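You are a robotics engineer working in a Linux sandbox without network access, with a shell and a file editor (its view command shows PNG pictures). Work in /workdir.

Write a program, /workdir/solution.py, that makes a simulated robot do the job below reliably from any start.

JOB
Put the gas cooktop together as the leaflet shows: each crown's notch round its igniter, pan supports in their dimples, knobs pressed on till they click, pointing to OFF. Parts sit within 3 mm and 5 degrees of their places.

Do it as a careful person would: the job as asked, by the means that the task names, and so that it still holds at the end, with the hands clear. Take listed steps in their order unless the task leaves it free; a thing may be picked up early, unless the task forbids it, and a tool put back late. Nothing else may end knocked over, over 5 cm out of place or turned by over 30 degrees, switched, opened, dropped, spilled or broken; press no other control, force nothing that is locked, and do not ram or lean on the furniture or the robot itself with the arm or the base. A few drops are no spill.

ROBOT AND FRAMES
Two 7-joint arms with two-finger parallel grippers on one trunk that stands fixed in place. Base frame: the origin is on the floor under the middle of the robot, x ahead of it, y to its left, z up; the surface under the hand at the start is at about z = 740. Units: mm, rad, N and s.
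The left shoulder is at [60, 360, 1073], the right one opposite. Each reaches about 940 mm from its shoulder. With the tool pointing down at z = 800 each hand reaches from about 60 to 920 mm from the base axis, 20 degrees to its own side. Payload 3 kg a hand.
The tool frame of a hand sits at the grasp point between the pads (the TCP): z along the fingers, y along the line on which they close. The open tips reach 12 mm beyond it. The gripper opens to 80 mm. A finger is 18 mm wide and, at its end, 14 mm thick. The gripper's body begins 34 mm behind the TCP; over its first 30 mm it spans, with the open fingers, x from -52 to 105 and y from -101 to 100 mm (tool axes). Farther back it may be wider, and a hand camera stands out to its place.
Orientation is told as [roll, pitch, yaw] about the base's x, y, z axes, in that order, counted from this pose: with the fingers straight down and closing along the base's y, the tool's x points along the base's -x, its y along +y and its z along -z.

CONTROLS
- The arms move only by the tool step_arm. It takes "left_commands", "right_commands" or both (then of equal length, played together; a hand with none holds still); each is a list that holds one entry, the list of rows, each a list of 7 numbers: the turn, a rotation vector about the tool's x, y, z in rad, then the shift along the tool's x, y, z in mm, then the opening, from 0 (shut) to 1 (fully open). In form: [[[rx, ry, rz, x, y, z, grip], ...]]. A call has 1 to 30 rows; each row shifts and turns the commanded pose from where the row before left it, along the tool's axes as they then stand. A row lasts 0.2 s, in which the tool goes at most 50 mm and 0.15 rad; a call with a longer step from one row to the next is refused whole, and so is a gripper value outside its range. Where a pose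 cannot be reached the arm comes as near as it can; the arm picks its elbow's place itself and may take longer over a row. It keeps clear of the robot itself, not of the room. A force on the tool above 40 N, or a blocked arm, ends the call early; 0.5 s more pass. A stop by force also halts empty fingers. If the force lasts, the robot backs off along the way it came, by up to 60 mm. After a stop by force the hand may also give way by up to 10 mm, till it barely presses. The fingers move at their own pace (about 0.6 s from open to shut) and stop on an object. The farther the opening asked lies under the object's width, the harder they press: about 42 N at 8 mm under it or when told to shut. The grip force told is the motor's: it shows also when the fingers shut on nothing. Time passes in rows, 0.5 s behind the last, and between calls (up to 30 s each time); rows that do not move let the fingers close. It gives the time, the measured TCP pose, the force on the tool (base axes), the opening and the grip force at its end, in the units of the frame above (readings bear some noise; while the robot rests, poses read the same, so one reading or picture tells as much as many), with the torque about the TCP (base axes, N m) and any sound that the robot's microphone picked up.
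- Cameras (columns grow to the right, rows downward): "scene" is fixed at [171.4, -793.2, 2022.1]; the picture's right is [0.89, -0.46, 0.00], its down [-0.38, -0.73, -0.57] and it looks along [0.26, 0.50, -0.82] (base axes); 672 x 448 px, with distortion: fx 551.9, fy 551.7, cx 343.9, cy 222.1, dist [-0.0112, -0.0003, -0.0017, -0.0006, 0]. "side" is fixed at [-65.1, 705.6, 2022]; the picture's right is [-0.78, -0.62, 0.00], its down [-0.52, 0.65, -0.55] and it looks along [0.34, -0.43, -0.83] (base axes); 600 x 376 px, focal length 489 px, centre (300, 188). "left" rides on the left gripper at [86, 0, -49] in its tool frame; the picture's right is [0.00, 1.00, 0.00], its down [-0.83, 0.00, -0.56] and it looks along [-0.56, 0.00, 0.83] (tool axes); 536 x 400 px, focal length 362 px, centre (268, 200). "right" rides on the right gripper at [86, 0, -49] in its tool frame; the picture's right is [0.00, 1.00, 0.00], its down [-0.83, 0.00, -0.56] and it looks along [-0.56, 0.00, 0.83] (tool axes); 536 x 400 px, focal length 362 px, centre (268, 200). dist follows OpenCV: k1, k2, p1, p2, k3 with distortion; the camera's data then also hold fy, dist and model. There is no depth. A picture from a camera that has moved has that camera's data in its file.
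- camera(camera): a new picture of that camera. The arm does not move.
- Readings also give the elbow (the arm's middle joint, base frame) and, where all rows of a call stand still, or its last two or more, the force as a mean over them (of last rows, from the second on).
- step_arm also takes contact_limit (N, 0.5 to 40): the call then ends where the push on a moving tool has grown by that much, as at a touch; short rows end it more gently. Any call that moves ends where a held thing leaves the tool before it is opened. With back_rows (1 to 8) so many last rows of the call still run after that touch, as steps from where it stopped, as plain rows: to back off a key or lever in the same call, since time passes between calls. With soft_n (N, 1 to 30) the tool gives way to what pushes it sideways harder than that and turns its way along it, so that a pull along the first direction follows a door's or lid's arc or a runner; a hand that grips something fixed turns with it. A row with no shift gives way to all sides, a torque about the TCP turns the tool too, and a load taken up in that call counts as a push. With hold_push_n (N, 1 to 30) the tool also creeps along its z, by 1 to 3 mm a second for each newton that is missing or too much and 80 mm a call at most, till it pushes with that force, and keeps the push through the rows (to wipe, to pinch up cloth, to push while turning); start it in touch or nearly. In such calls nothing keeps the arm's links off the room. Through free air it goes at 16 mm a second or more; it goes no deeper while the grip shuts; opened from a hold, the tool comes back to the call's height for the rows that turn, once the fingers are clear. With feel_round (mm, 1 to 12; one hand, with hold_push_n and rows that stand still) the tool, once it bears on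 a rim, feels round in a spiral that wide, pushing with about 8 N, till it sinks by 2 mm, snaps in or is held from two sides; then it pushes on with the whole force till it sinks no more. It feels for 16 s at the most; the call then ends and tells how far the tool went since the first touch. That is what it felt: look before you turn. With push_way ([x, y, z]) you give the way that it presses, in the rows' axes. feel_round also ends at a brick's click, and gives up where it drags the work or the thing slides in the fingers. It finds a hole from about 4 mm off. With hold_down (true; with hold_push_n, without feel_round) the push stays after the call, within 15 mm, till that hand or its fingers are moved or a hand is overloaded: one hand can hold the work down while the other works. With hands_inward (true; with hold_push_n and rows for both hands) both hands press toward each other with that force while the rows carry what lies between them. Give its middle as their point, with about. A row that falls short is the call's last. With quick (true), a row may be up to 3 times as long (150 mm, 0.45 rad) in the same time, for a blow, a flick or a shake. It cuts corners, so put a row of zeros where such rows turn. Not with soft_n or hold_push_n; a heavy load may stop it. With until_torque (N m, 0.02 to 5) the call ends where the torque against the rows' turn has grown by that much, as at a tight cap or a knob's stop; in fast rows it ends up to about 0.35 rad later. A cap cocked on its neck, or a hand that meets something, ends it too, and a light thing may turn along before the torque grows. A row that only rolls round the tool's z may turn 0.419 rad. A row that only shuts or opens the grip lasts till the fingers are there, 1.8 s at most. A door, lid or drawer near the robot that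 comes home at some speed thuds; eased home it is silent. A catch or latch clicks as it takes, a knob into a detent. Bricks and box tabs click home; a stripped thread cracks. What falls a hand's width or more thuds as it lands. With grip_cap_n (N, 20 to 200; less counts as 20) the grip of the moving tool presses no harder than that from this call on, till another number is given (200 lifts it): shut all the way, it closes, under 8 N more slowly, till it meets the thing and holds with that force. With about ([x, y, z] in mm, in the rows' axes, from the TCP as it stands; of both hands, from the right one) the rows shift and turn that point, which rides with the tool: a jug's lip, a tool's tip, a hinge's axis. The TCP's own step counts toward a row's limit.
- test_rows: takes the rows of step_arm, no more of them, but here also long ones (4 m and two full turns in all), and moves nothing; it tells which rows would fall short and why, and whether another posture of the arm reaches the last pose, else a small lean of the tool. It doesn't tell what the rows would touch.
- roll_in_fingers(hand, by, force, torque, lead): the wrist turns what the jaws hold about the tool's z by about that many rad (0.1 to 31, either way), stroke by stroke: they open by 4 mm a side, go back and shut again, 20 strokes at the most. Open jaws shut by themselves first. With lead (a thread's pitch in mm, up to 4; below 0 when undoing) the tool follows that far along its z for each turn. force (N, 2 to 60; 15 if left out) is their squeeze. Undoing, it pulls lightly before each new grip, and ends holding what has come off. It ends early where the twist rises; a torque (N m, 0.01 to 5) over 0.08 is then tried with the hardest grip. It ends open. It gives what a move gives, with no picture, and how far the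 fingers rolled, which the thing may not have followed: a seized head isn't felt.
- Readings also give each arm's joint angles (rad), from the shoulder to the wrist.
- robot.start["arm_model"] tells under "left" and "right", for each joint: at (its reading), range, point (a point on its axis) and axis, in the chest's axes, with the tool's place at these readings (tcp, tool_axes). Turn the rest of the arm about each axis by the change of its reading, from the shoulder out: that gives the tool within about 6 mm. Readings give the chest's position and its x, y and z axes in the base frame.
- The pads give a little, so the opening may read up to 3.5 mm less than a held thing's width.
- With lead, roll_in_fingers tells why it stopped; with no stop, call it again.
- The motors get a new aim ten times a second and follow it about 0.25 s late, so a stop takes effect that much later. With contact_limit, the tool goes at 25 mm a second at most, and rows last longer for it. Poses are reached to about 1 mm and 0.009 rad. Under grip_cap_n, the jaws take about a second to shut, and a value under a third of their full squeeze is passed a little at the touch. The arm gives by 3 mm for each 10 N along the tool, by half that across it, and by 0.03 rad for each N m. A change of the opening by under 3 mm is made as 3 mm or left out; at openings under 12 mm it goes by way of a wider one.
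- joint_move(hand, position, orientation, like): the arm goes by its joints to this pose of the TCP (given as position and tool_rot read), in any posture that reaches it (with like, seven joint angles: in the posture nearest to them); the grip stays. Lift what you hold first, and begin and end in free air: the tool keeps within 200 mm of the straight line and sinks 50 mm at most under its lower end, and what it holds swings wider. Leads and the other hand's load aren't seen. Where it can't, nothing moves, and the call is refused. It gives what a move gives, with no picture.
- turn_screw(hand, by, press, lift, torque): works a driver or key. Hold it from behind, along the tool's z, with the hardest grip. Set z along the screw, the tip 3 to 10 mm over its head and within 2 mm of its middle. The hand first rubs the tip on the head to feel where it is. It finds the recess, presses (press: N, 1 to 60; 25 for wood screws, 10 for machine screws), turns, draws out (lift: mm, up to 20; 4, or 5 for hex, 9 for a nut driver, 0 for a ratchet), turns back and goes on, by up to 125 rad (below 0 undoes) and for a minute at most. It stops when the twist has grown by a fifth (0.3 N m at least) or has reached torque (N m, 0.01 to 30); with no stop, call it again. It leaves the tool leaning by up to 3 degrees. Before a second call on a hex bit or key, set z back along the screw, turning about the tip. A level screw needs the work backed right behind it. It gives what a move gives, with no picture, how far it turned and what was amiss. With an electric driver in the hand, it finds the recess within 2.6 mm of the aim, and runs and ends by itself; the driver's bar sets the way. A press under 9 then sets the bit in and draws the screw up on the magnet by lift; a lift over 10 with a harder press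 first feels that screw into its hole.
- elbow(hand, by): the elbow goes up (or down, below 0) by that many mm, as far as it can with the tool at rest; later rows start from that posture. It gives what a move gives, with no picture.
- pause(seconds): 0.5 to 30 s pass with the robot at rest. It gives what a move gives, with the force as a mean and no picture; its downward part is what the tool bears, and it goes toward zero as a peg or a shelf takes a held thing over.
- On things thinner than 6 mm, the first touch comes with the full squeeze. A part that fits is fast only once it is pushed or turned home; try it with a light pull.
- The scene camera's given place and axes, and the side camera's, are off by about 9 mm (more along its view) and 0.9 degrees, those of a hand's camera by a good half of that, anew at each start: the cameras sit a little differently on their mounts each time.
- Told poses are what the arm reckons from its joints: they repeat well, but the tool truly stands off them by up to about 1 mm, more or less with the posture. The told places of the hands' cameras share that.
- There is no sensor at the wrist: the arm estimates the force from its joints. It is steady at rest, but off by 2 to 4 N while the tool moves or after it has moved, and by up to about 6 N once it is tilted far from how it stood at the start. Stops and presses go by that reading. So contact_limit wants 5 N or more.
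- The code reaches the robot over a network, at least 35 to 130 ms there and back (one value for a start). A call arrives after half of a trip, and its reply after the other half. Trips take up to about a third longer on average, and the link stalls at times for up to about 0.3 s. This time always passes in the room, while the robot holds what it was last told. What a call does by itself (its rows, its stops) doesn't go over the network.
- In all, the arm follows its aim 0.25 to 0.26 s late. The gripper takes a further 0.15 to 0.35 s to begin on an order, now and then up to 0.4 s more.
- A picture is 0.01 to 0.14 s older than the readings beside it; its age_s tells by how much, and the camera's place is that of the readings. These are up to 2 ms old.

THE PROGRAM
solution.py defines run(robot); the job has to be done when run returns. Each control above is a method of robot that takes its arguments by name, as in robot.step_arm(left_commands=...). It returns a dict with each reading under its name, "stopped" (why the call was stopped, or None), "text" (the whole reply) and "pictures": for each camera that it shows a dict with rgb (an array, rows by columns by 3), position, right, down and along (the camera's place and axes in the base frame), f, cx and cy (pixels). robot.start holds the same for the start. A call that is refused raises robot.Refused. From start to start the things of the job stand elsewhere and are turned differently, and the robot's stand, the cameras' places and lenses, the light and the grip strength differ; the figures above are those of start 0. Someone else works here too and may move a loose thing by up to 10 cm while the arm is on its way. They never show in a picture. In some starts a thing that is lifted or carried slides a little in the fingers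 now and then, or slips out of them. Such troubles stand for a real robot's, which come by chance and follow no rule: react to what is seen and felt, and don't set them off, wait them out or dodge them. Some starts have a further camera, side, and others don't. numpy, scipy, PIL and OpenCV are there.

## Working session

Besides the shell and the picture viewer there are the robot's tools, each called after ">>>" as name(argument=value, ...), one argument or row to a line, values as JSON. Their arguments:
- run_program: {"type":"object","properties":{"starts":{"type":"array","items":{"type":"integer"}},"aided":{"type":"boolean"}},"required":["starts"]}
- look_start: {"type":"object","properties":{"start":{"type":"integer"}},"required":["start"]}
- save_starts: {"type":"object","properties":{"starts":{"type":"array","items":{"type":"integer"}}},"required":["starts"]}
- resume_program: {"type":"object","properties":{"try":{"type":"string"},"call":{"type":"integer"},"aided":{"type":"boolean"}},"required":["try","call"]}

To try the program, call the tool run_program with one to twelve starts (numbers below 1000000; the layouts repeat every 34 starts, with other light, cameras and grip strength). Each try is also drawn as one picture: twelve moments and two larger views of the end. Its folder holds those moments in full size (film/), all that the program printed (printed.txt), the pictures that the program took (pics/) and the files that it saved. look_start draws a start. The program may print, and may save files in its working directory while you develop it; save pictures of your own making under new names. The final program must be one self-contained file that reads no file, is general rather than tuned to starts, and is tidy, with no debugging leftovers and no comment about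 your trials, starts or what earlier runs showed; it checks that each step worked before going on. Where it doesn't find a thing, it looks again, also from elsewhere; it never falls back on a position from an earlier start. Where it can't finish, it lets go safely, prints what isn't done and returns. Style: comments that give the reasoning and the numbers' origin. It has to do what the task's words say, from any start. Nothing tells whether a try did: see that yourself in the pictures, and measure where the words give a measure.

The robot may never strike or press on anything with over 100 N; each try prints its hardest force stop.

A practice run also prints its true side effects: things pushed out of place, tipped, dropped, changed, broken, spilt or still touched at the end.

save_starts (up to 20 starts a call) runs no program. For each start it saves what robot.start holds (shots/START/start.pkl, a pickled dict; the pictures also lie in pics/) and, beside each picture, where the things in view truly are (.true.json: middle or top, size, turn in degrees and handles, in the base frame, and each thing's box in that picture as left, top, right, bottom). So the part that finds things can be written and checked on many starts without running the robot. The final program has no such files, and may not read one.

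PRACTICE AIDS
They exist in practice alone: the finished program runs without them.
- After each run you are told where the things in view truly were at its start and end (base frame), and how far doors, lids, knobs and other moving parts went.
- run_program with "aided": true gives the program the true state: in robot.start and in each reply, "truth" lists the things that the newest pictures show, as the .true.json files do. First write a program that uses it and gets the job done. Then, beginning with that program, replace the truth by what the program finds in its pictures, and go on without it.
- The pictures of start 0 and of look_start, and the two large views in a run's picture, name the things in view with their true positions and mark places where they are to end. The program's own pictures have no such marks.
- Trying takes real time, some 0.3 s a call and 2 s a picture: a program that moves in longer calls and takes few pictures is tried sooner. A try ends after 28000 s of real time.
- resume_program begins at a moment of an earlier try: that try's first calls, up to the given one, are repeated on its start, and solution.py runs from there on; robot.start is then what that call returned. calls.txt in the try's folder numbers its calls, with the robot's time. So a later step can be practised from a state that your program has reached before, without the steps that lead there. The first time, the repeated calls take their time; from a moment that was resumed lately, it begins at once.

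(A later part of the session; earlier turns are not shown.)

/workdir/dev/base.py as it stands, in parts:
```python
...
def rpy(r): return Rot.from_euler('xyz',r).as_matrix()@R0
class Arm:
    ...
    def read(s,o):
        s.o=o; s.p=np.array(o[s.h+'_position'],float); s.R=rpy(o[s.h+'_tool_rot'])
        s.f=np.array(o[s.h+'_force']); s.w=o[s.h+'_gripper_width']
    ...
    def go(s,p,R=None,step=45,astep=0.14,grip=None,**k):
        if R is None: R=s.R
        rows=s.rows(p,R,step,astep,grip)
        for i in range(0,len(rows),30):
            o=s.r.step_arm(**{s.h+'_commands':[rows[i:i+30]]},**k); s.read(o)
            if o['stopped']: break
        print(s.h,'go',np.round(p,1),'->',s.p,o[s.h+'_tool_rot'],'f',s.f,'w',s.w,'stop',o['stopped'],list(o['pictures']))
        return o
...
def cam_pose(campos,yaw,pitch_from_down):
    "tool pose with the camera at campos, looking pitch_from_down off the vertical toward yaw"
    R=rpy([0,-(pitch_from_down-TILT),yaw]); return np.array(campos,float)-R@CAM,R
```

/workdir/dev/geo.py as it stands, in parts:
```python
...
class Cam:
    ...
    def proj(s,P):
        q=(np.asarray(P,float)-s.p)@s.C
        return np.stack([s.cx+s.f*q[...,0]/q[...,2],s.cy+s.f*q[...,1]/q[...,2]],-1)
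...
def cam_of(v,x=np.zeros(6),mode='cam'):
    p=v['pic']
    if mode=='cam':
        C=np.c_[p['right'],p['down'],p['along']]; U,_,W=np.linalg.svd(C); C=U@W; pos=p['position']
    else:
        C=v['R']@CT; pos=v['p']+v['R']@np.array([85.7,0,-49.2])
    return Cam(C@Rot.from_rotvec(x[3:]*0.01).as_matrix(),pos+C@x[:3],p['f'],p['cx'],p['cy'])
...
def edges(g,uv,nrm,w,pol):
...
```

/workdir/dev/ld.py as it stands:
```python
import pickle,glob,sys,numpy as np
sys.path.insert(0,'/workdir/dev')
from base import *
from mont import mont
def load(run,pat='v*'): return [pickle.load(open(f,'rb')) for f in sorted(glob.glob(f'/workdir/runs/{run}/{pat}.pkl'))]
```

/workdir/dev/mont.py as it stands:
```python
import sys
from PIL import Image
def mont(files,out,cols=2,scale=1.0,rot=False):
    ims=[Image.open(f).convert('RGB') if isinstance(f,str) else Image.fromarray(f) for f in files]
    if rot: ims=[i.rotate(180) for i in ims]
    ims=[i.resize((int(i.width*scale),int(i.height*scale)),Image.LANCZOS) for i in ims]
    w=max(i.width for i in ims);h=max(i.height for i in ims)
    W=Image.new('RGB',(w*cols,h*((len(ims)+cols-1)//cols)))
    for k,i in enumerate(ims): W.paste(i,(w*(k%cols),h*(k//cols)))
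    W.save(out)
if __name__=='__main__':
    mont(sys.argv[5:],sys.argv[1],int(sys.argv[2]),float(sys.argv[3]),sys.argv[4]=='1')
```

View /workdir/v/a.png

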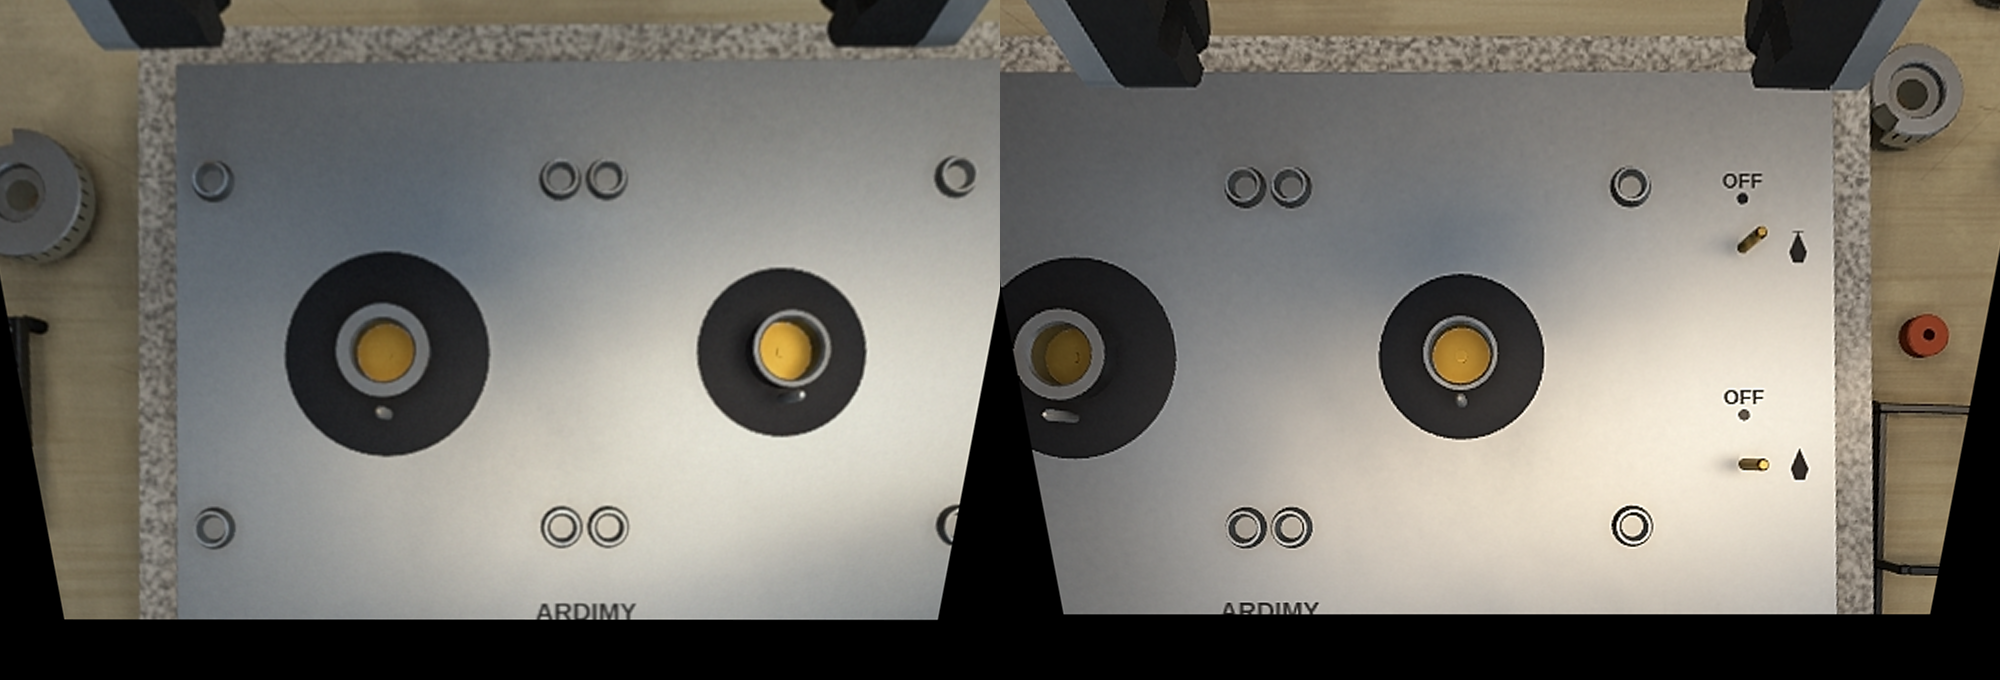

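```bash
cd /workdir; cat > dev/ba.py <<'E'
import sys; sys.path.insert(0,'/workdir/dev')
from ld import *; from geo import *
V=load('005_start1')
idx=list(range(12))+list(range(22,28))
mode=sys.argv[1]
names='x y z yaw rS rL dL offx1 offx2 offy roff dim rdim front back left right'.split()
m0=np.array([552,-31,781,0.3,41,51,195,79,-29,-140,2.7,86.5,10.2,-140,140,300,-188.])
def model(m):
    d=dict(zip(names,m)); P=[];N=[];K=[]
    def circ(c,r,n,k):
        a=np.arange(n)*2*np.pi/n; nn=np.c_[np.cos(a),np.sin(a),0*a]; P.append(np.r_[c,0]+r*nn);N.append(nn);K.extend([k]*n)
    circ([0,0],d['rS'],60,0);circ([0,d['dL']],d['rL'],60,1)
    circ([d['offx1'],d['offy']],d['roff'],12,2);circ([d['offx2'],d['offy']],d['roff'],12,2)
    for by in (0,d['dL']):
        for sx in(-1,1):
            for sy in (-1,1): circ([sx*d['dim'],by+sy*d['dim']],d['rdim'],16,3)
    t=np.linspace(0,1,30)[:,None]
    for a,b,n in [([d['front'],-170],[d['front'],280],[-1,0]),([d['back'],-170],[d['back'],280],[1,0]),([-130,d['left']],[130,d['left']],[0,1]),([-130,d['right']],[130,d['right']],[0,-1])]:
        P.append(np.c_[np.array(a)*(1-t)+np.array(b)*t,0*t]);N.append(np.tile(n+[0],(30,1)));K.extend([4]*30)
    R=rz(np.radians(d['yaw']))
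    return np.concatenate(P)@R.T+m[:3],np.concatenate(N)@R.T,np.array(K)
x=np.r_[m0,np.zeros(12)]; nm=len(m0)
def cam(x,i): return cam_of(V[i],x[nm:nm+6] if i<22 else x[nm+6:nm+12],mode)
for it,(w,kinds) in enumerate([(12,[0,1]),(6,[0,1]),(5,[0,1,4]),(3,[0,1,2,4]),(2,[0,1,2,3,4]),(2,[0,1,2,3,4]),(2,[0,1,2,3,4])]):
    P,N,K=model(x[:nm]); obs=[]
    for i in idx:
        c=cam(x,i); g=V[i]['pic']['rgb'].mean(2)
        uv=c.proj(P); T=np.cross([0,0,1],N); t=c.proj(P+.1*T)-uv; n=np.c_[t[:,1],-t[:,0]]; n/=np.linalg.norm(n,axis=1)[:,None]
        n*=np.sign(((c.proj(P+.1*N)-uv)*n).sum(1))[:,None]
        e,s,ok=edges(g,uv,n,w,np.where(K==4,0,1)); e2,s2,ok2=edges(g,uv,n,w,0)
        e[K==4],s[K==4],ok[K==4]=e2[K==4],s2[K==4],ok2[K==4]
        ok&=(s>6)&np.isin(K,kinds)&~((uv[:,1]>270)&(abs(uv[:,0]-268)>100))
        ok&=(K!=3)|(((c.p-P)*N).sum(1)>-50)
        obs.append((i,ok,e[ok],n[ok]))
    def res(x,split=False):
        P,N,K=model(x[:nm]); r=[((cam(x,i).proj(P[ok])-e)*n).sum(1) for i,ok,e,n in obs]
        return r if split else np.concatenate(r+[(x[:nm]-m0)*.02,x[nm:]*.05])
    x=least_squares(res,x,loss='soft_l1',f_scale=.3).x
print(mode,{k:round(float(v),2) for k,v in zip(names,x)},np.round(x[nm:],2))
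for (i,ok,e,n),r in zip(obs,res(x,True)): print(i,ok.sum(),'%.2f'%np.median(abs(r)),end=' | ')
print(); np.save(f'/workdir/dev/ba_{mode}.npy',x)
# free shift per view
P,N,K=model(x[:nm])
for i,ok,e,n in obs:
    c=cam(x,i); f=lambda d:((c.proj(P[ok]+d)-e)*n).sum(1)
    s=least_squares(f,np.zeros(3),loss='soft_l1',f_scale=.3); p=V[i]['pic']
    print(i,np.round(s.x,2),'%.2f'%np.median(abs(s.fun)),'camdiff',np.round(p['position']-V[i]['p']-V[i]['R']@[85.7,0,-49.2],1))
E
python3 dev/ba.py cam; python3 dev/ba.py tool
```

```text
cam {'x': 555.91, 'y': -34.63, 'z': 790.11, 'yaw': 0.2, 'rS': 41.77, 'rL': 50.67, 'dL': 194.71, 'offx1': 79.99, 'offx2': -29.93, 'offy': -142.9, 'roff': 2.84, 'dim': 85.9, 'rdim': 10.37, 'front': -144.26, 'back': 144.56, 'left': 299.29, 'right': -189.29} [-2.15  4.63 -8.24 -0.45 -0.56 -0.07  2.19  2.48 -0.93 -0.09  0.64  0.24]
0 220 0.18 | 1 244 0.17 | 2 181 0.49 | 3 127 0.36 | 4 150 0.27 | 5 88 0.40 | 6 110 0.43 | 7 81 0.21 | 8 87 0.13 | 9 221 0.22 | 10 172 0.75 | 11 107 0.96 | 22 229 0.23 | 23 228 0.29 | 24 184 0.25 | 25 146 0.40 | 26 105 0.19 | 27 120 0.27 | 
0 [ 0.09 -0.05  0.48] 0.11 camdiff [ 0.5  0.3 -0.1]
1 [-0.09  0.09  0.24] 0.13 camdiff [0.6 0.6 0.1]
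2 [ 0.06 -0.52 -0.2 ] 0.13 camdiff [ 0.8  0.3 -0.1]
3 [0.3  0.21 0.01] 0.11 camdiff [ 0.4  0.7 -0.4]
4 [-0.02  0.24 -0.07] 0.12 camdiff [ 0.5  0.5 -0.2]
5 [-0.42  0.04 -0.12] 0.14 camdiff [ 0.4  0.9 -0.3]
6 [-0.33  0.04 -0.19] 0.21 camdiff [ 0.5  0.2 -0.2]
7 [ 0.22 -0.01 -0.13] 0.13 camdiff [ 0.6  0.5 -0.2]
8 [ 0.11 -0.01  0.11] 0.10 camdiff [ 0.7  0.9 -0.2]
9 [0.18 0.02 0.22] 0.12 camdiff [ 0.5  0.4 -0.1]
10 [ 0.85 -0.1  -0.07] 0.17 camdiff [0.9 0.4 0.1]
11 [ 0.7  -0.5   0.02] 0.13 camdiff [ 1.   0.2 -0.2]
22 [-0.28  0.05 -0.06] 0.20 camdiff [-0.2 -0.1  0.5]
23 [-0.16 -0.27  0.05] 0.22 camdiff [0.1 0.4 0.3]
24 [-0.29 -0.23 -0.19] 0.17 camdiff [0.2 0.6 0.1]
25 [-0.28  0.34  0.02] 0.11 camdiff [ 0.1 -0.2  0.5]
26 [-0.09 -0.1  -0.16] 0.09 camdiff [-0.4 -0.1  0.6]
27 [-0.26  0.25  0.19] 0.12 camdiff [-0.1  0.2  0.3]
tool {'x': 555.18, 'y': -35.11, 'z': 789.93, 'yaw': 0.12, 'rS': 41.81, 'rL': 50.71, 'dL': 194.92, 'offx1': 80.07, 'offx2': -29.93, 'offy': -142.98, 'roff': 2.83, 'dim': 85.96, 'rdim': 10.4, 'front': -144.39, 'back': 144.53, 'left': 299.46, 'right': -189.43} [-1.68  3.86 -8.12 -0.66 -0.74 -0.01  2.41  1.99 -1.54 -0.08  0.46  0.33]
0 217 0.17 | 1 245 0.26 | 2 182 0.27 | 3 128 0.58 | 4 149 0.42 | 5 92 0.40 | 6 110 0.30 | 7 81 0.24 | 8 87 0.28 | 9 217 0.34 | 10 170 0.28 | 11 107 0.68 | 22 223 0.26 | 23 228 0.33 | 24 183 0.48 | 25 149 0.25 | 26 103 0.25 | 27 120 0.37 | 
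0 [0.02 0.21 0.2 ] 0.10 camdiff [ 0.5  0.3 -0.1]
1 [ 0.07 -0.34 -0.12] 0.12 camdiff [0.6 0.6 0.1]
2 [-0.28 -0.19  0.15] 0.10 camdiff [ 0.8  0.3 -0.1]
3 [0.58 0.13 0.16] 0.11 camdiff [ 0.4  0.7 -0.4]
4 [ 0.3   0.44 -0.14] 0.13 camdiff [ 0.5  0.5 -0.2]
5 [-0.36 -0.14 -0.08] 0.12 camdiff [ 0.4  0.9 -0.3]
6 [-0.02  0.31 -0.2 ] 0.15 camdiff [ 0.5  0.2 -0.2]
7 [ 0.44  0.03 -0.08] 0.15 camdiff [ 0.6  0.5 -0.2]
8 [-0.11 -0.21  0.13] 0.13 camdiff [ 0.7  0.9 -0.2]
9 [ 0.39 -0.05  0.01] 0.11 camdiff [ 0.5  0.4 -0.1]
10 [ 0.35  0.02 -0.19] 0.15 camdiff [0.9 0.4 0.1]
11 [ 0.04 -0.52  0.05] 0.15 camdiff [ 1.   0.2 -0.2]
22 [ 0.16  0.32 -0.07] 0.18 camdiff [-0.2 -0.1  0.5]
23 [-0.39 -0.07  0.11] 0.23 camdiff [0.1 0.4 0.3]
24 [-0.5   0.16  0.11] 0.20 camdiff [0.2 0.6 0.1]
25 [-0.19  0.02 -0.27] 0.13 camdiff [ 0.1 -0.2  0.5]
26 [ 0.2  -0.05 -0.11] 0.09 camdiff [-0.4 -0.1  0.6]
27 [-0.31  0.35  0.17] 0.09 camdiff [-0.1  0.2  0.3]
```

```bash
cd /workdir; cat > dev/meas.py <<'E'
import sys; sys.path.insert(0,'/workdir/dev')
from ld import *; from geo import *
def side(v,cam,c,half=40,z0=-10,z1=40,res=0.1):
    "picture resampled onto the vertical plane through c that faces the camera; grid each 5 mm"
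    d=np.r_[np.array(c[:2])-cam.p[:2],0]; d/=np.linalg.norm(d); r=np.cross(d,[0,0,1])
    Z,U=np.meshgrid(np.arange(z1,z0,-res),np.arange(-half,half,res),indexing='ij')
    P=np.array(c)+U[...,None]*r+Z[...,None]*np.array([0,0,1.])
    uv=cam.proj(P).astype(np.float32); im=cv2.remap(v['pic']['rgb'],uv[...,0],uv[...,1],cv2.INTER_CUBIC)
    im=(255*(im/255.)**.6).astype(np.uint8)
    for u in range(-half,half+1,5):
        for z in range(z0,z1+1,5):
            cv2.circle(im,(int((u+half)/res),int((z1-z)/res)),2 if u and z else 3,(255,0,0) if u and z else (0,255,255),-1)
    return im
def fitcirc(vs,cams,c,r,z,pol=0,w=3,arc=None,fixc=False,fixz=False):
    x=np.array([c[0],c[1],z,r],float); a=np.arange(48)*np.pi/24; N=np.c_[np.cos(a),np.sin(a),0*a]
    x0=x.copy()
    for ww in (w,w*.7,2,2):
        obs=[]
        for v,cm in zip(vs,cams):
            P=x[:3]+x[3]*N; uv=cm.proj(P); t=cm.proj(P+.1*np.cross([0,0,1],N))-uv; n=np.c_[t[:,1],-t[:,0]]; n/=np.linalg.norm(n,axis=1)[:,None]
            n*=np.sign(((cm.proj(P+.1*N)-uv)*n).sum(1))[:,None]
            e,s,ok=edges(v['pic']['rgb'].mean(2),uv,n,ww,pol); ok&=s>3
            if arc is not None:
                d=(cm.p-x[:3])[:2]; ok&=arc(N[:,:2]@d/np.linalg.norm(d))
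            obs.append((cm,ok,e[ok],n[ok]))
        s=least_squares(lambda x:np.concatenate([((cm.proj(x[:3]+x[3]*N[ok])-e)*n).sum(1) for cm,ok,e,n in obs]+[(x-x0)*[100*fixc,100*fixc,100*fixz,0]]),x,loss='soft_l1',f_scale=.3); x=s.x
    return np.round(x,2),round(float(np.median(abs(s.fun))),2)
E
python3 - <<'E'
import sys; sys.path.insert(0,'dev')
from meas import *
V=load('005_start1'); x=np.load('dev/ba_cam.npy'); nm=17
C=[cam_of(v,x[nm:nm+6] if i<22 else x[nm+6:]) for i,v in enumerate(V)]
R=rz(np.radians(x[3])); O=x[:3]
W=lambda p:O+R@np.array(p,float)
ims=[side(V[13],C[13],W([0,0,0])),side(V[29],C[29],W([0,195,0])),side(V[14],C[14],W([-55,-143,0]),20),side(V[15],C[15],W([86,-86,0]),20)]
a=np.vstack([np.hstack([ims[0],ims[2]]),np.hstack([ims[1],ims[3]])]); cv2.imwrite('v/a.png',a[...,::-1])
I=[0,1,2,4,8,12,13]
print('small cup',fitcirc([V[i] for i in I],[C[i] for i in I],W([0,0,0]),18,802,-1,4,lambda c:c<0.3))
I=[9,10,11,22,23,24,25,26,27,28]
print('large cup',fitcirc([V[i] for i in I],[C[i] for i in I],W([0,195,0]),23,802,-1,4,lambda c:c<0.3))
E
```

```text
small cup (array([556.02, -34.58, 801.87,  18.11]), 0.25)
large cup (array([555.18, 160.08, 802.81,  21.98]), 0.31)
```

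View /workdir/v/a.png

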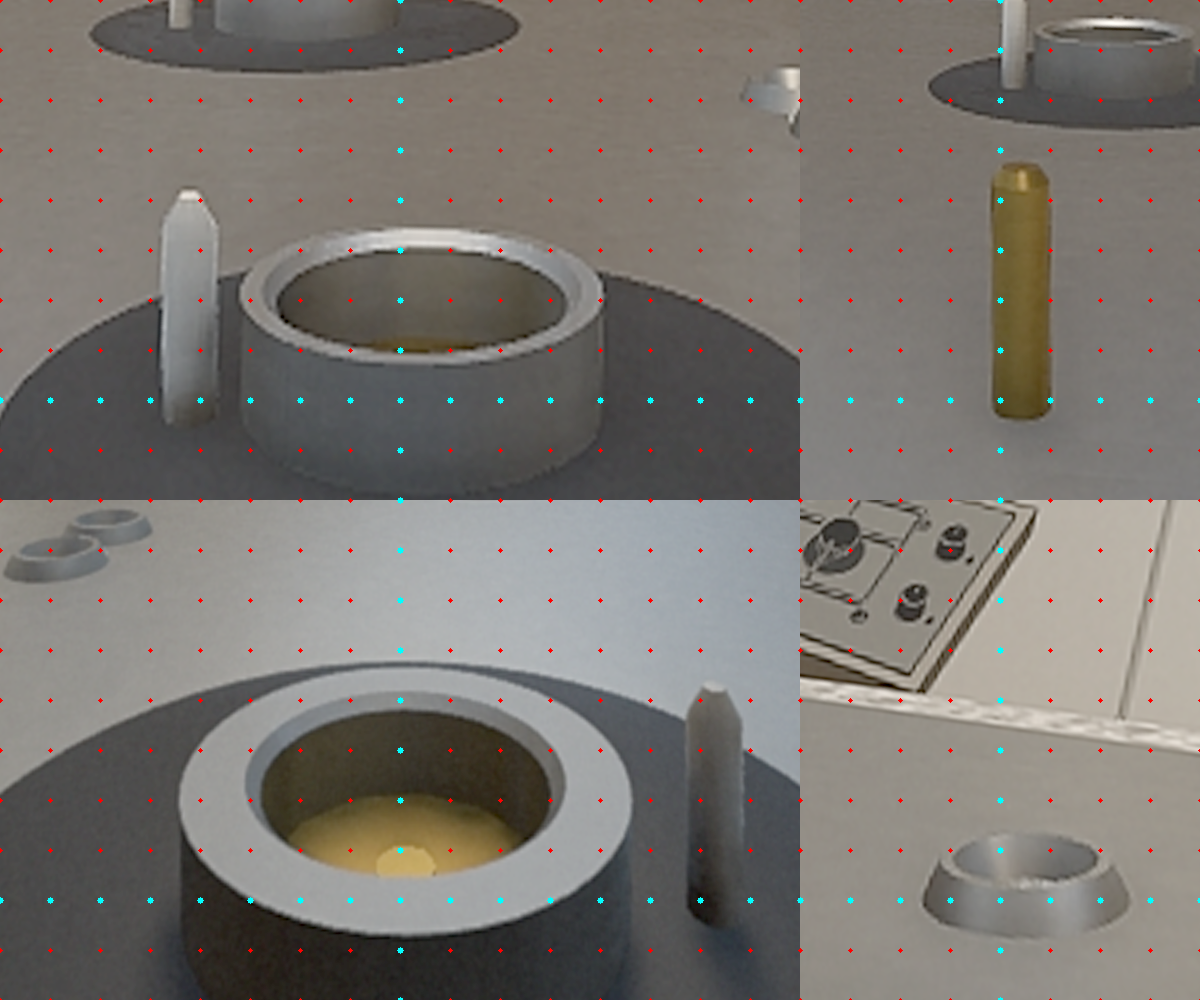

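```bash
cd /workdir; sed -e 's/idx=list(range(12))+list(range(22,28))/idx=list(range(18))+list(range(22,30))/' -e "s/ba_{mode}/ba2_{mode}/" dev/ba.py > dev/ba2.py; python3 dev/ba2.py cam; python3 - <<'E'
import sys; sys.path.insert(0,'dev')
from ld import *
V=load('005_start1'); print([v['pic']['age_s'] for v in V])
E
```

```text
cam {'x': 555.91, 'y': -34.59, 'z': 790.74, 'yaw': 0.22, 'rS': 41.77, 'rL': 50.68, 'dL': 194.69, 'offx1': 79.96, 'offx2': -30.04, 'offy': -142.97, 'roff': 2.85, 'dim': 85.92, 'rdim': 10.41, 'front': -144.29, 'back': 144.71, 'left': 299.2, 'right': -189.35} [-2.39  4.77 -8.91 -0.5  -0.48 -0.04  2.08  2.31 -1.41 -0.18  0.68  0.25]
0 221 0.27 | 1 243 0.17 | 2 181 0.52 | 3 127 0.32 | 4 150 0.29 | 5 91 0.24 | 6 110 0.51 | 7 81 0.23 | 8 87 0.38 | 9 218 0.29 | 10 172 0.71 | 11 107 1.09 | 12 104 0.98 | 13 135 0.88 | 14 181 0.93 | 15 16 0.19 | 16 30 0.94 | 17 46 0.63 | 22 229 0.24 | 23 229 0.28 | 24 185 0.22 | 25 150 0.27 | 26 105 0.28 | 27 119 0.52 | 28 90 0.27 | 29 201 0.94 | 
0 [0.27 0.02 0.5 ] 0.13 camdiff [ 0.5  0.3 -0.1]
1 [-0.17  0.08  0.32] 0.13 camdiff [0.6 0.6 0.1]
2 [ 0.05 -0.58 -0.17] 0.15 camdiff [ 0.8  0.3 -0.1]
3 [ 0.25  0.23 -0.  ] 0.10 camdiff [ 0.4  0.7 -0.4]
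4 [-0.2   0.21 -0.05] 0.13 camdiff [ 0.5  0.5 -0.2]
5 [-0.21 -0.02 -0.09] 0.11 camdiff [ 0.4  0.9 -0.3]
6 [-0.49 -0.14 -0.11] 0.21 camdiff [ 0.5  0.2 -0.2]
7 [ 0.09  0.07 -0.17] 0.12 camdiff [ 0.6  0.5 -0.2]
8 [ 0.31 -0.09  0.12] 0.13 camdiff [ 0.7  0.9 -0.2]
9 [0.24 0.06 0.31] 0.14 camdiff [ 0.5  0.4 -0.1]
10 [ 0.8  -0.31  0.04] 0.18 camdiff [0.9 0.4 0.1]
11 [ 0.81 -0.52  0.11] 0.13 camdiff [ 1.   0.2 -0.2]
12 [0.13 0.41 0.4 ] 0.35 camdiff [ 1.1  0.4 -0.1]
13 [ 1.41 -1.17 -0.15] 0.63 camdiff [ 0.7  0.9 -0.5]
14 [ 0.37 -1.62 -0.32] 0.69 camdiff [ 1.   0.6 -0.2]
15 [ 2.75 -0.51 -0.79] 0.18 camdiff [ 1.   0.3 -0.4]
16 [ 1.17 -0.47  0.34] 0.36 camdiff [ 0.9  0.8 -0.1]
17 [ 0.   -0.59 -0.65] 0.30 camdiff [ 0.8  0.5 -0.3]
22 [-0.24  0.07 -0.17] 0.19 camdiff [-0.2 -0.1  0.5]
23 [-0.18 -0.2  -0.12] 0.22 camdiff [0.1 0.4 0.3]
24 [-0.21 -0.07 -0.3 ] 0.20 camdiff [0.2 0.6 0.1]
25 [-0.26  0.12 -0.09] 0.11 camdiff [ 0.1 -0.2  0.5]
26 [-0.06 -0.14 -0.34] 0.09 camdiff [-0.4 -0.1  0.6]
27 [-0.48  0.19 -0.06] 0.09 camdiff [-0.1  0.2  0.3]
28 [-0.31  0.17  0.08] 0.14 camdiff [ 0.2 -0.1  0.2]
29 [-0.45  0.08  0.57] 0.36 camdiff [0.2 0.1 0.3]
[0.023, 0.023, 0.02, 0.034, 0.022, 0.029, 0.038, 0.041, 0.017, 0.024, 0.021, 0.025, 0.017, 0.028, 0.026, 0.046, 0.035, 0.028, 0.037, 0.023, 0.041, 0.028, 0.028, 0.025, 0.032, 0.022, 0.034, 0.041, 0.042, 0.042, 0.033, 0.042, 0.038]
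```

```bash
cd /workdir; cat > dev/ba3.py <<'E'
exec(open('/workdir/dev/ba2.py').read().split("x=np.r_[m0")[0])
x=np.load('/workdir/dev/ba2_cam.npy'); nm=17
m=x[:nm].copy(); m[4:]=[41.8,50.7,195,80,-30,-143,2.85,86,10.4,-144.7,144.7,299.7,-189.7]
P,N,K=model(m)
class Cam2(Cam):
    k=0
    def proj(s,P):
        q=(np.asarray(P,float)-s.p)@s.C; a=q[...,:2]/q[...,2:]; a=a*(1+s.k*(a**2).sum(-1,keepdims=True))
        return a*s.f+[s.cx,s.cy]
def mk(i,d,intr):
    c=cam_of(V[i],x[nm:nm+6] if i<22 else x[nm+6:],'cam')
    c2=Cam2(Rot.from_rotvec(d[3:]*.01).as_matrix()@c.C,c.p+d[:3],c.f+intr[0],c.cx+.5+intr[1],c.cy+.5+intr[2]); c2.k=intr[3]*.01; return c2
for hand,idx in (('R',[i for i in idx if i<22]),('L',[i for i in idx if i>=22])):
  y=np.zeros(4+6*len(idx))
  for w in (7,5,3,2,2):
    obs=[]
    for j,i in enumerate(idx):
        c=mk(i,y[4+6*j:10+6*j],y); g=V[i]['pic']['rgb'].mean(2)
        uv=c.proj(P); T=np.cross([0,0,1],N); t=c.proj(P+.1*T)-uv; n=np.c_[t[:,1],-t[:,0]]; n/=np.linalg.norm(n,axis=1)[:,None]
        n*=np.sign(((c.proj(P+.1*N)-uv)*n).sum(1))[:,None]
        e,s,ok=edges(g,uv,n,w,np.where(K==4,0,1)); e2,s2,ok2=edges(g,uv,n,w,0)
        e[K==4],s[K==4],ok[K==4]=e2[K==4],s2[K==4],ok2[K==4]
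        ok&=(s>5)&~((uv[:,1]>270)&(abs(uv[:,0]-268)>100))&((P-c.p)@c.C[:,2]>30)
        ok&=(K!=3)|(((c.p-P)*N).sum(1)>0)
        obs.append((j,i,ok,e[ok],n[ok]))
    def res(y,split=False):
        r=[((mk(i,y[4+6*j:10+6*j],y).proj(P[ok])-e)*n).sum(1) for j,i,ok,e,n in obs]
        return r if split else np.concatenate(r+[y[:4]*.02,y[4:]*np.tile([.2,.2,.2,.5,.5,.5],len(idx))])
    y=least_squares(res,y,loss='soft_l1',f_scale=.3,max_nfev=15).x
  print(hand,'f cx cy k',np.round(y[:4],2))
  for (j,i,ok,e,n),r in zip(obs,res(y,True)): print(i,ok.sum(),'%.2f'%np.median(abs(r)),np.round(y[4+6*j:10+6*j],2))
E
python3 dev/ba3.py cam
```

```text
R f cx cy k [-0.08 -0.27 -0.21 -0.34]
0 209 0.13 [-0.37  0.87 -0.48 -0.3   0.01  0.01]
1 235 0.12 [-0.43 -0.11 -0.55 -0.05 -0.22  0.01]
2 177 0.14 [ 0.1   0.12 -0.35  0.17 -0.07  0.09]
3 126 0.13 [ 0.26  0.24 -0.19 -0.2   0.26 -0.1 ]
4 145 0.14 [ 0.12 -0.26  0.04 -0.07  0.02 -0.07]
5 91 0.16 [ 0.02  0.26  0.38 -0.27 -0.07  0.04]
6 107 0.18 [-0.22 -0.24 -0.69  0.13 -0.41 -0.05]
7 80 0.16 [ 0.1  -0.11  0.33 -0.04  0.17 -0.11]
8 85 0.10 [-0.47  0.24 -0.28 -0.12 -0.04  0.05]
9 202 0.12 [-0.46  0.07 -0.36 -0.09 -0.08  0.09]
10 162 0.15 [-1.32  0.15 -0.48  0.13 -0.23 -0.06]
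11 104 0.08 [-2.13  1.43 -0.28 -0.34 -0.59  0.02]
12 110 0.12 [-0.28 -0.76 -0.26  0.39  0.12 -0.12]
13 188 0.15 [-1.37  0.64  0.6   0.12  0.46  0.28]
14 242 0.15 [-1.54  0.46  0.8   0.2   0.44  0.22]
15 38 0.20 [ 0.53  3.4   5.9  -0.14  4.26 -1.07]
16 69 0.18 [-1.26 -0.13  0.24  0.3   0.42  0.45]
17 56 0.15 [-0.62  0.93  0.91 -0.28 -0.01  0.29]
L f cx cy k [-1.76  0.01  0.1  -0.27]
22 212 0.19 [ 0.6   0.71 -1.11 -0.16 -0.02  0.09]
23 222 0.17 [ 1.5  -0.29 -0.66  0.03  0.29 -0.06]
24 182 0.13 [ 0.29 -1.03  0.18  0.36 -0.   -0.1 ]
25 136 0.11 [-0.32  0.95 -0.62 -0.11 -0.29 -0.07]
26 104 0.08 [ 0.1   0.99 -0.54 -0.24 -0.06  0.07]
27 117 0.07 [ 0.99  0.36 -0.67 -0.13 -0.06 -0.01]
28 87 0.10 [ 0.89  0.24 -0.27 -0.06 -0.07 -0.07]
29 202 0.17 [ 0.62 -0.61 -0.19  0.3  -0.14 -0.11]
```

```bash
cd /workdir; cat >> dev/base.py <<'E'
def aim(target,dist,yaw,tilt,up=0):
    yaw=np.radians(yaw);tilt=np.radians(tilt)
    d=np.array([np.sin(tilt)*np.cos(yaw),np.sin(tilt)*np.sin(yaw),-np.cos(tilt)])
    return cam_pose(np.array(target,float)-dist*d,yaw,tilt+np.radians(up))
def Y(deg): return rpy([0,0,np.radians(deg)])
def gripto(A,g,n=5,**k):
    A.grip=g; o=A.r.step_arm(**{A.h+'_commands':[[[0,0,0,0,0,0,g]]*n]},**k); A.read(o); print('grip',g,A.w,o[A.h+'_finger_force'],A.p,A.f); return o
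def snap(A,name,B=None):
    o=A.r.camera(camera=A.h); A.read(o); d=dict(pic=o['pictures'][A.h],p=A.p,R=A.R,w=A.w,truth=o.get('truth'),q=o[A.h+'_joint angles'],t=o['time'])
    if B: B.read(o); d.update(pB=B.p,RB=B.R,qB=o[B.h+'_joint angles'])
    pickle.dump(d,open(name+'.pkl','wb')); return d
E
cat dev/base.py > solution.py; cat >> solution.py <<'E'
def run(robot):
    L=Arm(robot,'left'); Rr=Arm(robot,'right')
    L.go([450,400,1050])
    Rr.go([540,-100,960],Y(0)); Rr.go([540,-100,880],Y(0))
    for i in range(4):
        snap(Rr,'s%d'%i); robot.pause(seconds=0.5)
    Rr.go([520,-100,1000],Y(0))
    for i,y in enumerate((0,90,180)):
        Rr.go([520,-100,1000],Y(y)); L.go(*aim([520,-100,1050],380,-90,90,up=0)); snap(L,'h%d'%i,Rr)
    Rr.go([520,-100,1000],Y(90))
    L.go([500,300,1050],Y(-45))
    for name,xy,z,yaw,g in [('crown',[707,-287],760,90,.85),('cap',[792,-351],753.5,90,.85),('knob',[673,-375],760,90,.7),('seal',[667,-519],753.5,0,.5)]:
        Rr.go([*xy,900],Y(yaw),grip=g); Rr.go([*xy,z+40]); snap(Rr,'a_'+name+'0'); Rr.go([*xy,z],contact_limit=8); snap(Rr,'a_'+name+'1')
        gripto(Rr,0,6,grip_cap_n=25); snap(Rr,'a_'+name+'2')
        Rr.go([*xy,900]); snap(Rr,'a_'+name+'3')
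        Rr.go([520,-80,1050],rpy([0,-1.2,np.pi/2])); L.go(*aim([520,-80,1050],170,-90,100,up=5)); snap(L,'b_'+name+'0',Rr)
        Rr.go([520,-80,1050],rpy([0,0,np.pi/2])); L.go(*aim([520,-80,1045],150,-90,90,up=5)); snap(L,'b_'+name+'1',Rr)
        L.go(L.p+[0,100,0])
        Rr.go([*xy,900],Y(yaw)); Rr.go([*xy,z+8]); Rr.go([*xy,z],contact_limit=8); gripto(Rr,g); Rr.go([*xy,900])
    Rr.go([442,-349,1000],Y(0),grip=.4)
    for i,(t,d,yaw,tilt) in enumerate([([442,-349,760],300,0,0),([442,-349,760],260,90,20),([500,-400,760],150,-20,60),([442,-430,760],150,-80,65)]):
        Rr.go(*aim(t,d,yaw,tilt,up=8),grip=1); snap(Rr,'c%d'%i)
    Rr.go(Rr.p+[0,0,100])
E
```

```text
(no output)
```

>>> run_program(
  starts=[1],
  aided=true,
)

```text
start 1: the program crashed; ended at 4 s after 4 calls; force stops 0; side effects: none; picture: runs/006_start1/film.png
truly, at the start (base frame, mm): large burner crown middle [647.0, 366.0, 751.0], turned 107.0 degrees; large burner cap middle [712.0, 493.0, 746.0], turned 80.0 degrees; pan support middle [490.0, 450.0, 762.0], turned -88.0 degrees; spindle seal middle [667.0, -519.0, 744.0], turned 164.0 degrees; small burner crown middle [707.0, -287.0, 751.0], turned -140.0 degrees; small burner cap middle [792.0, -351.0, 746.0], turned 173.0 degrees; pan support middle [442.0, -349.0, 762.0], turned 178.0 degrees; spindle seal middle [573.0, -300.0, 744.0], turned 50.0 degrees; cooktop knob middle [865.0, -341.0, 753.0], turned -7.0 degrees; cooktop knob middle [673.0, -375.0, 753.0], turned 4.0 degrees; leaflet middle [897.0, -56.0, 873.0], turned -92.0 degrees
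truly, at the end (base frame, mm): large burner crown middle [647.0, 366.0, 751.0], turned 107.0 degrees; large burner cap middle [712.0, 493.0, 746.0], turned 80.0 degrees; pan support middle [490.0, 450.0, 762.0], turned -88.0 degrees; spindle seal middle [667.0, -519.0, 744.0], turned 164.0 degrees; small burner crown middle [707.0, -287.0, 751.0], turned -140.0 degrees; small burner cap middle [792.0, -351.0, 746.0], turned 173.0 degrees; pan support middle [442.0, -349.0, 762.0], turned 178.0 degrees; spindle seal middle [573.0, -300.0, 744.0], turned 50.0 degrees; cooktop knob middle [865.0, -341.0, 753.0], turned -7.0 degrees; cooktop knob middle [673.0, -375.0, 753.0], turned 4.0 degrees; leaflet middle [897.0, -56.0, 873.0], turned -92.0 degrees
left go [ 450  400 1050] -> [ 449.8  399.9 1049.6] [-0.004, 0.0, 0.0] f [ 0.4  0.2 -1.8] w 80.0 stop None []
right go [ 540 -100  960] -> [540.1 -99.8 960.1] [-0.003, 0.002, 0.002] f [ 0.5 -0.5  1.1] w 80.0 stop None []
right go [ 540 -100  880] -> [ 540.  -100.1  879.9] [-0.001, 0.0, 0.002] f [ 1.2 -0.8  1.1] w 80.0 stop None []
Traceback (most recent call last):
  File "solution.py", line 51, in run
    snap(Rr,'s%d'%i); robot.pause(seconds=0.5)
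    ~~~~^^^^^^^^^^^^
  File "solution.py", line 43, in snap
    o=A.r.camera(camera=A.h); A.read(o); d=dict(pic=o['pictures'][A.h],p=A.p,R=A.R,w=A.w,truth=o.get('truth'),q=o[A.h+'_joint angles'],t=o['time'])
                              ~~~~~~^^^
  File "solution.py", line 9, in read
    s.o=o; s.p=np.array(o[s.h+'_position'],float); s.R=rpy(o[s.h+'_tool_rot'])
                        ~^^^^^^^^^^^^^^^^^
KeyError: 'right_position'
```

```bash
cd /workdir; python3 - <<'E'
for f in ('dev/base.py','solution.py'):
    s=open(f).read()
    s=s.replace("o=A.r.camera(camera=A.h); A.read(o); d=dict(pic=o['pictures'][A.h],","o=A.o if name[0]=='s' else A.r.pause(seconds=.5); A.read(o); c=A.r.camera(camera=A.h); d=dict(pic=c['pictures'][A.h],").replace("truth=o.get('truth'),q=","truth=c.get('truth'),q=")
    s=s.replace("snap(Rr,'s%d'%i); robot.pause(seconds=0.5)","snap(Rr,'s%d'%i); Rr.read(robot.pause(seconds=0.5))")
    open(f,'w').write(s)
E
```

```text
(no output)
```

>>> run_program(
  starts=[1],
  aided=true,
)

```text
start 1: the program ran to its end; ended at 179 s after 148 calls; force stops 0; side effects: none; picture: runs/007_start1/film.png
truly, at the start (base frame, mm): large burner crown middle [647.0, 366.0, 751.0], turned 107.0 degrees; large burner cap middle [712.0, 493.0, 746.0], turned 80.0 degrees; pan support middle [490.0, 450.0, 762.0], turned -88.0 degrees; spindle seal middle [667.0, -519.0, 744.0], turned 164.0 degrees; small burner crown middle [707.0, -287.0, 751.0], turned -140.0 degrees; small burner cap middle [792.0, -351.0, 746.0], turned 173.0 degrees; pan support middle [442.0, -349.0, 762.0], turned 178.0 degrees; spindle seal middle [573.0, -300.0, 744.0], turned 50.0 degrees; cooktop knob middle [865.0, -341.0, 753.0], turned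 -7.0 degrees; cooktop knob middle [673.0, -375.0, 753.0], turned 4.0 degrees; leaflet middle [897.0, -56.0, 873.0], turned -92.0 degrees
truly, at the end (base frame, mm): large burner crown middle [647.0, 366.0, 751.0], turned 107.0 degrees; large burner cap middle [712.0, 493.0, 746.0], turned 80.0 degrees; pan support middle [490.0, 450.0, 762.0], turned -88.0 degrees; spindle seal middle [667.0, -520.0, 744.0], turned 163.0 degrees; small burner crown middle [706.0, -287.0, 751.0], turned -140.0 degrees; small burner cap middle [791.0, -355.0, 746.0], turned 172.0 degrees; pan support middle [442.0, -349.0, 762.0], turned 178.0 degrees; spindle seal middle [573.0, -300.0, 744.0], turned 50.0 degrees; cooktop knob middle [865.0, -341.0, 753.0], turned -7.0 degrees; cooktop knob middle [671.0, -374.0, 753.0], turned 5.0 degrees
grip 0.7 55.8 0.2 [ 672.8 -374.4  759.9] [ 1.6 -0.9  0.5]
right go [ 673 -375  900] -> [ 672.9 -375.4  900.2] [-0.002, 0.0, 1.573] f [ 1.8 -1.7  0.2] w 55.8 stop None []
right go [ 667 -519  900] -> [ 668.  -518.6  900. ] [0.0, 0.004, 0.003] f [ 1.1 -0.9 -0.4] w 39.8 stop None []
right go [ 667.  -519.   793.5] -> [ 667.1 -518.7  794.1] [0.002, 0.004, 0.003] f [ 1.4 -0.9  1.1] w 39.8 stop None []
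right go [ 667.  -519.   753.5] -> [ 666.9 -519.   753.6] [0.002, 0.004, 0.003] f [ 0.2 -0.5  2.2] w 39.8 stop None []
grip 0 21.1 24.2 [ 667.  -518.6  753.7] [0.2 1.5 3.5]
right go [ 667 -519  900] -> [ 666.5 -519.4  899.5] [-0.003, 0.007, 0.004] f [ 1.5 -1.9 -0.3] w 21.1 stop None []
right go [ 520  -80 1050] -> [ 520.   -80.1 1051.9] [-0.016, -1.204, 1.587] f [ 0.3 -0.7  0.3] w 21.1 stop None []
left go [ 520.    12.8 1085.5] -> [ 520.6   12.9 1085.8] [0.0, -1.229, -1.574] f [-0.8  2.8  0.6] w 80.0 stop None []
right go [ 520  -80 1050] -> [ 520.3  -80.9 1049.3] [0.002, 0.004, 1.567] f [ 1.5 -0.8  1.6] w 21.1 stop None []
left go [ 520.   -14.8 1096.1] -> [ 520.3  -14.5 1095.5] [-0.003, -1.065, -1.567] f [-2.   1.   1.4] w 80.0 stop None []
left go [ 520.3   85.5 1095.4] -> [ 519.7   84.7 1095.5] [-0.004, -1.066, -1.567] f [-0.9  0.3  1. ] w 80.0 stop None []
right go [ 667 -519  900] -> [ 668.3 -518.2  899.5] [0.002, -0.001, 0.005] f [2.5 0.  0. ] w 21.1 stop None []
right go [ 667.  -519.   761.5] -> [ 666.8 -519.   761.2] [0.0, -0.002, 0.009] f [ 1.9 -1.1  1.1] w 21.1 stop None []
right go [ 667.  -519.   753.5] -> [ 667.3 -518.6  753.8] [0.0, -0.002, 0.009] f [0.2 0.6 5.9] w 21.1 stop None []
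grip 0.5 40.2 0.0 [ 667.3 -518.7  753.8] [ 1.8 -0.1  1.1]
right go [ 667 -519  900] -> [ 667.6 -519.1  900.6] [0.0, -0.002, 0.009] f [ 1.7 -0.8  0.5] w 40.2 stop None []
right go [ 442 -349 1000] -> [ 442.5 -348.5  999.9] [0.0, 0.002, -0.004] f [ 0.1 -1.5 -0.4] w 32.0 stop None []
right go [ 497.4 -349.   978. ] -> [ 497.2 -349.5  979. ] [0.002, 0.464, 0.0] f [ 1.3 -1.4  0.4] w 80.0 stop None []
right go [ 442.  -357.8  946.2] -> [ 441.9 -357.6  945.6] [0.002, 0.108, 1.578] f [-0.4  1.   0.5] w 80.0 stop None []
right go [ 470.7 -389.3  842. ] -> [ 471.3 -389.1  842.8] [-0.004, -0.59, -0.346] f [ 1.4 -1.1 -0.9] w 80.0 stop None []
right go [ 435.4 -392.4  839. ] -> [ 435.  -392.   838.7] [0.005, -0.677, -1.407] f [ 1.1 -0.8  0.2] w 80.0 stop None []
right go [ 435.1 -391.9  938.6] -> [ 435.3 -391.7  938.8] [0.003, -0.674, -1.401] f [ 1.8 -0.8 -1.4] w 80.0 stop None []
```

```bash
cd /workdir; grep grip runs/007_start1/printed.txt; python3 - <<'E'
import sys; sys.path.insert(0,'dev')
from ld import *
import cv2
S=load('007_start1','s*')
for v in S:
    print(v['t'],v['p'],v['pic']['position'],v['pic']['along'],cv2.phaseCorrelate(S[0]['pic']['rgb'][:250].mean(2),v['pic']['rgb'][:250].mean(2))[0])
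g=lambda v:(255*(v['pic']['rgb']/255.)**.7).astype(np.uint8)
B=load('007_start1','b_*')
mont([g(v)[60:330,130:400] for v in B[0::2]+B[1::2]],'v/a.png',4,1.8,True)
A=load('007_start1','a_*')
mont([g(v) for v in A[3::4]]+[g(v) for v in load('007_start1','h*')][:2],'v/b.png',3,1.2,True)
E
```

```text
grip 0 51.5 21.8 [ 707.  -286.8  759.9] [ 1.6 -0.8  0.4]
grip 0.85 68.2 0.0 [ 706.6 -287.   760. ] [ 1.4 -0.9  1.3]
grip 0 53.0 21.6 [ 792.5 -350.6  753.7] [ 1.  -0.7  0.6]
grip 0.85 67.9 0.0 [ 791.9 -351.3  755.6] [ 0.7 -0.8  0.9]
grip 0 34.7 25.5 [ 672.6 -374.6  759.7] [0.6 0.3 1.1]
grip 0.7 55.8 0.2 [ 672.8 -374.4  759.9] [ 1.6 -0.9  0.5]
grip 0 21.1 24.2 [ 667.  -518.6  753.7] [0.2 1.5 3.5]
grip 0.5 40.2 0.0 [ 667.3 -518.7  753.8] [ 1.8 -0.1  1.1]
4.3 [ 540.  -100.1  879.9] [455.1 -99.5 929. ] [ 5.618e-01  8.000e-04 -8.273e-01] (0.0, 0.0)
5.3 [ 540.  -100.3  879.8] [455.1 -99.8 928.9] [ 5.618e-01  7.000e-04 -8.273e-01] (0.7180892537044201, 0.01709770423596524)
6.4 [ 540.1 -100.4  879.8] [455.1 -99.8 928.9] [ 5.618e-01  6.000e-04 -8.273e-01] (0.7504725338008029, 0.04142929933878747)
7.5 [ 540.  -100.3  879.8] [455.1 -99.8 928.9] [ 5.618e-01  6.000e-04 -8.273e-01] (0.7117485103244121, 0.05248170364343707)
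```

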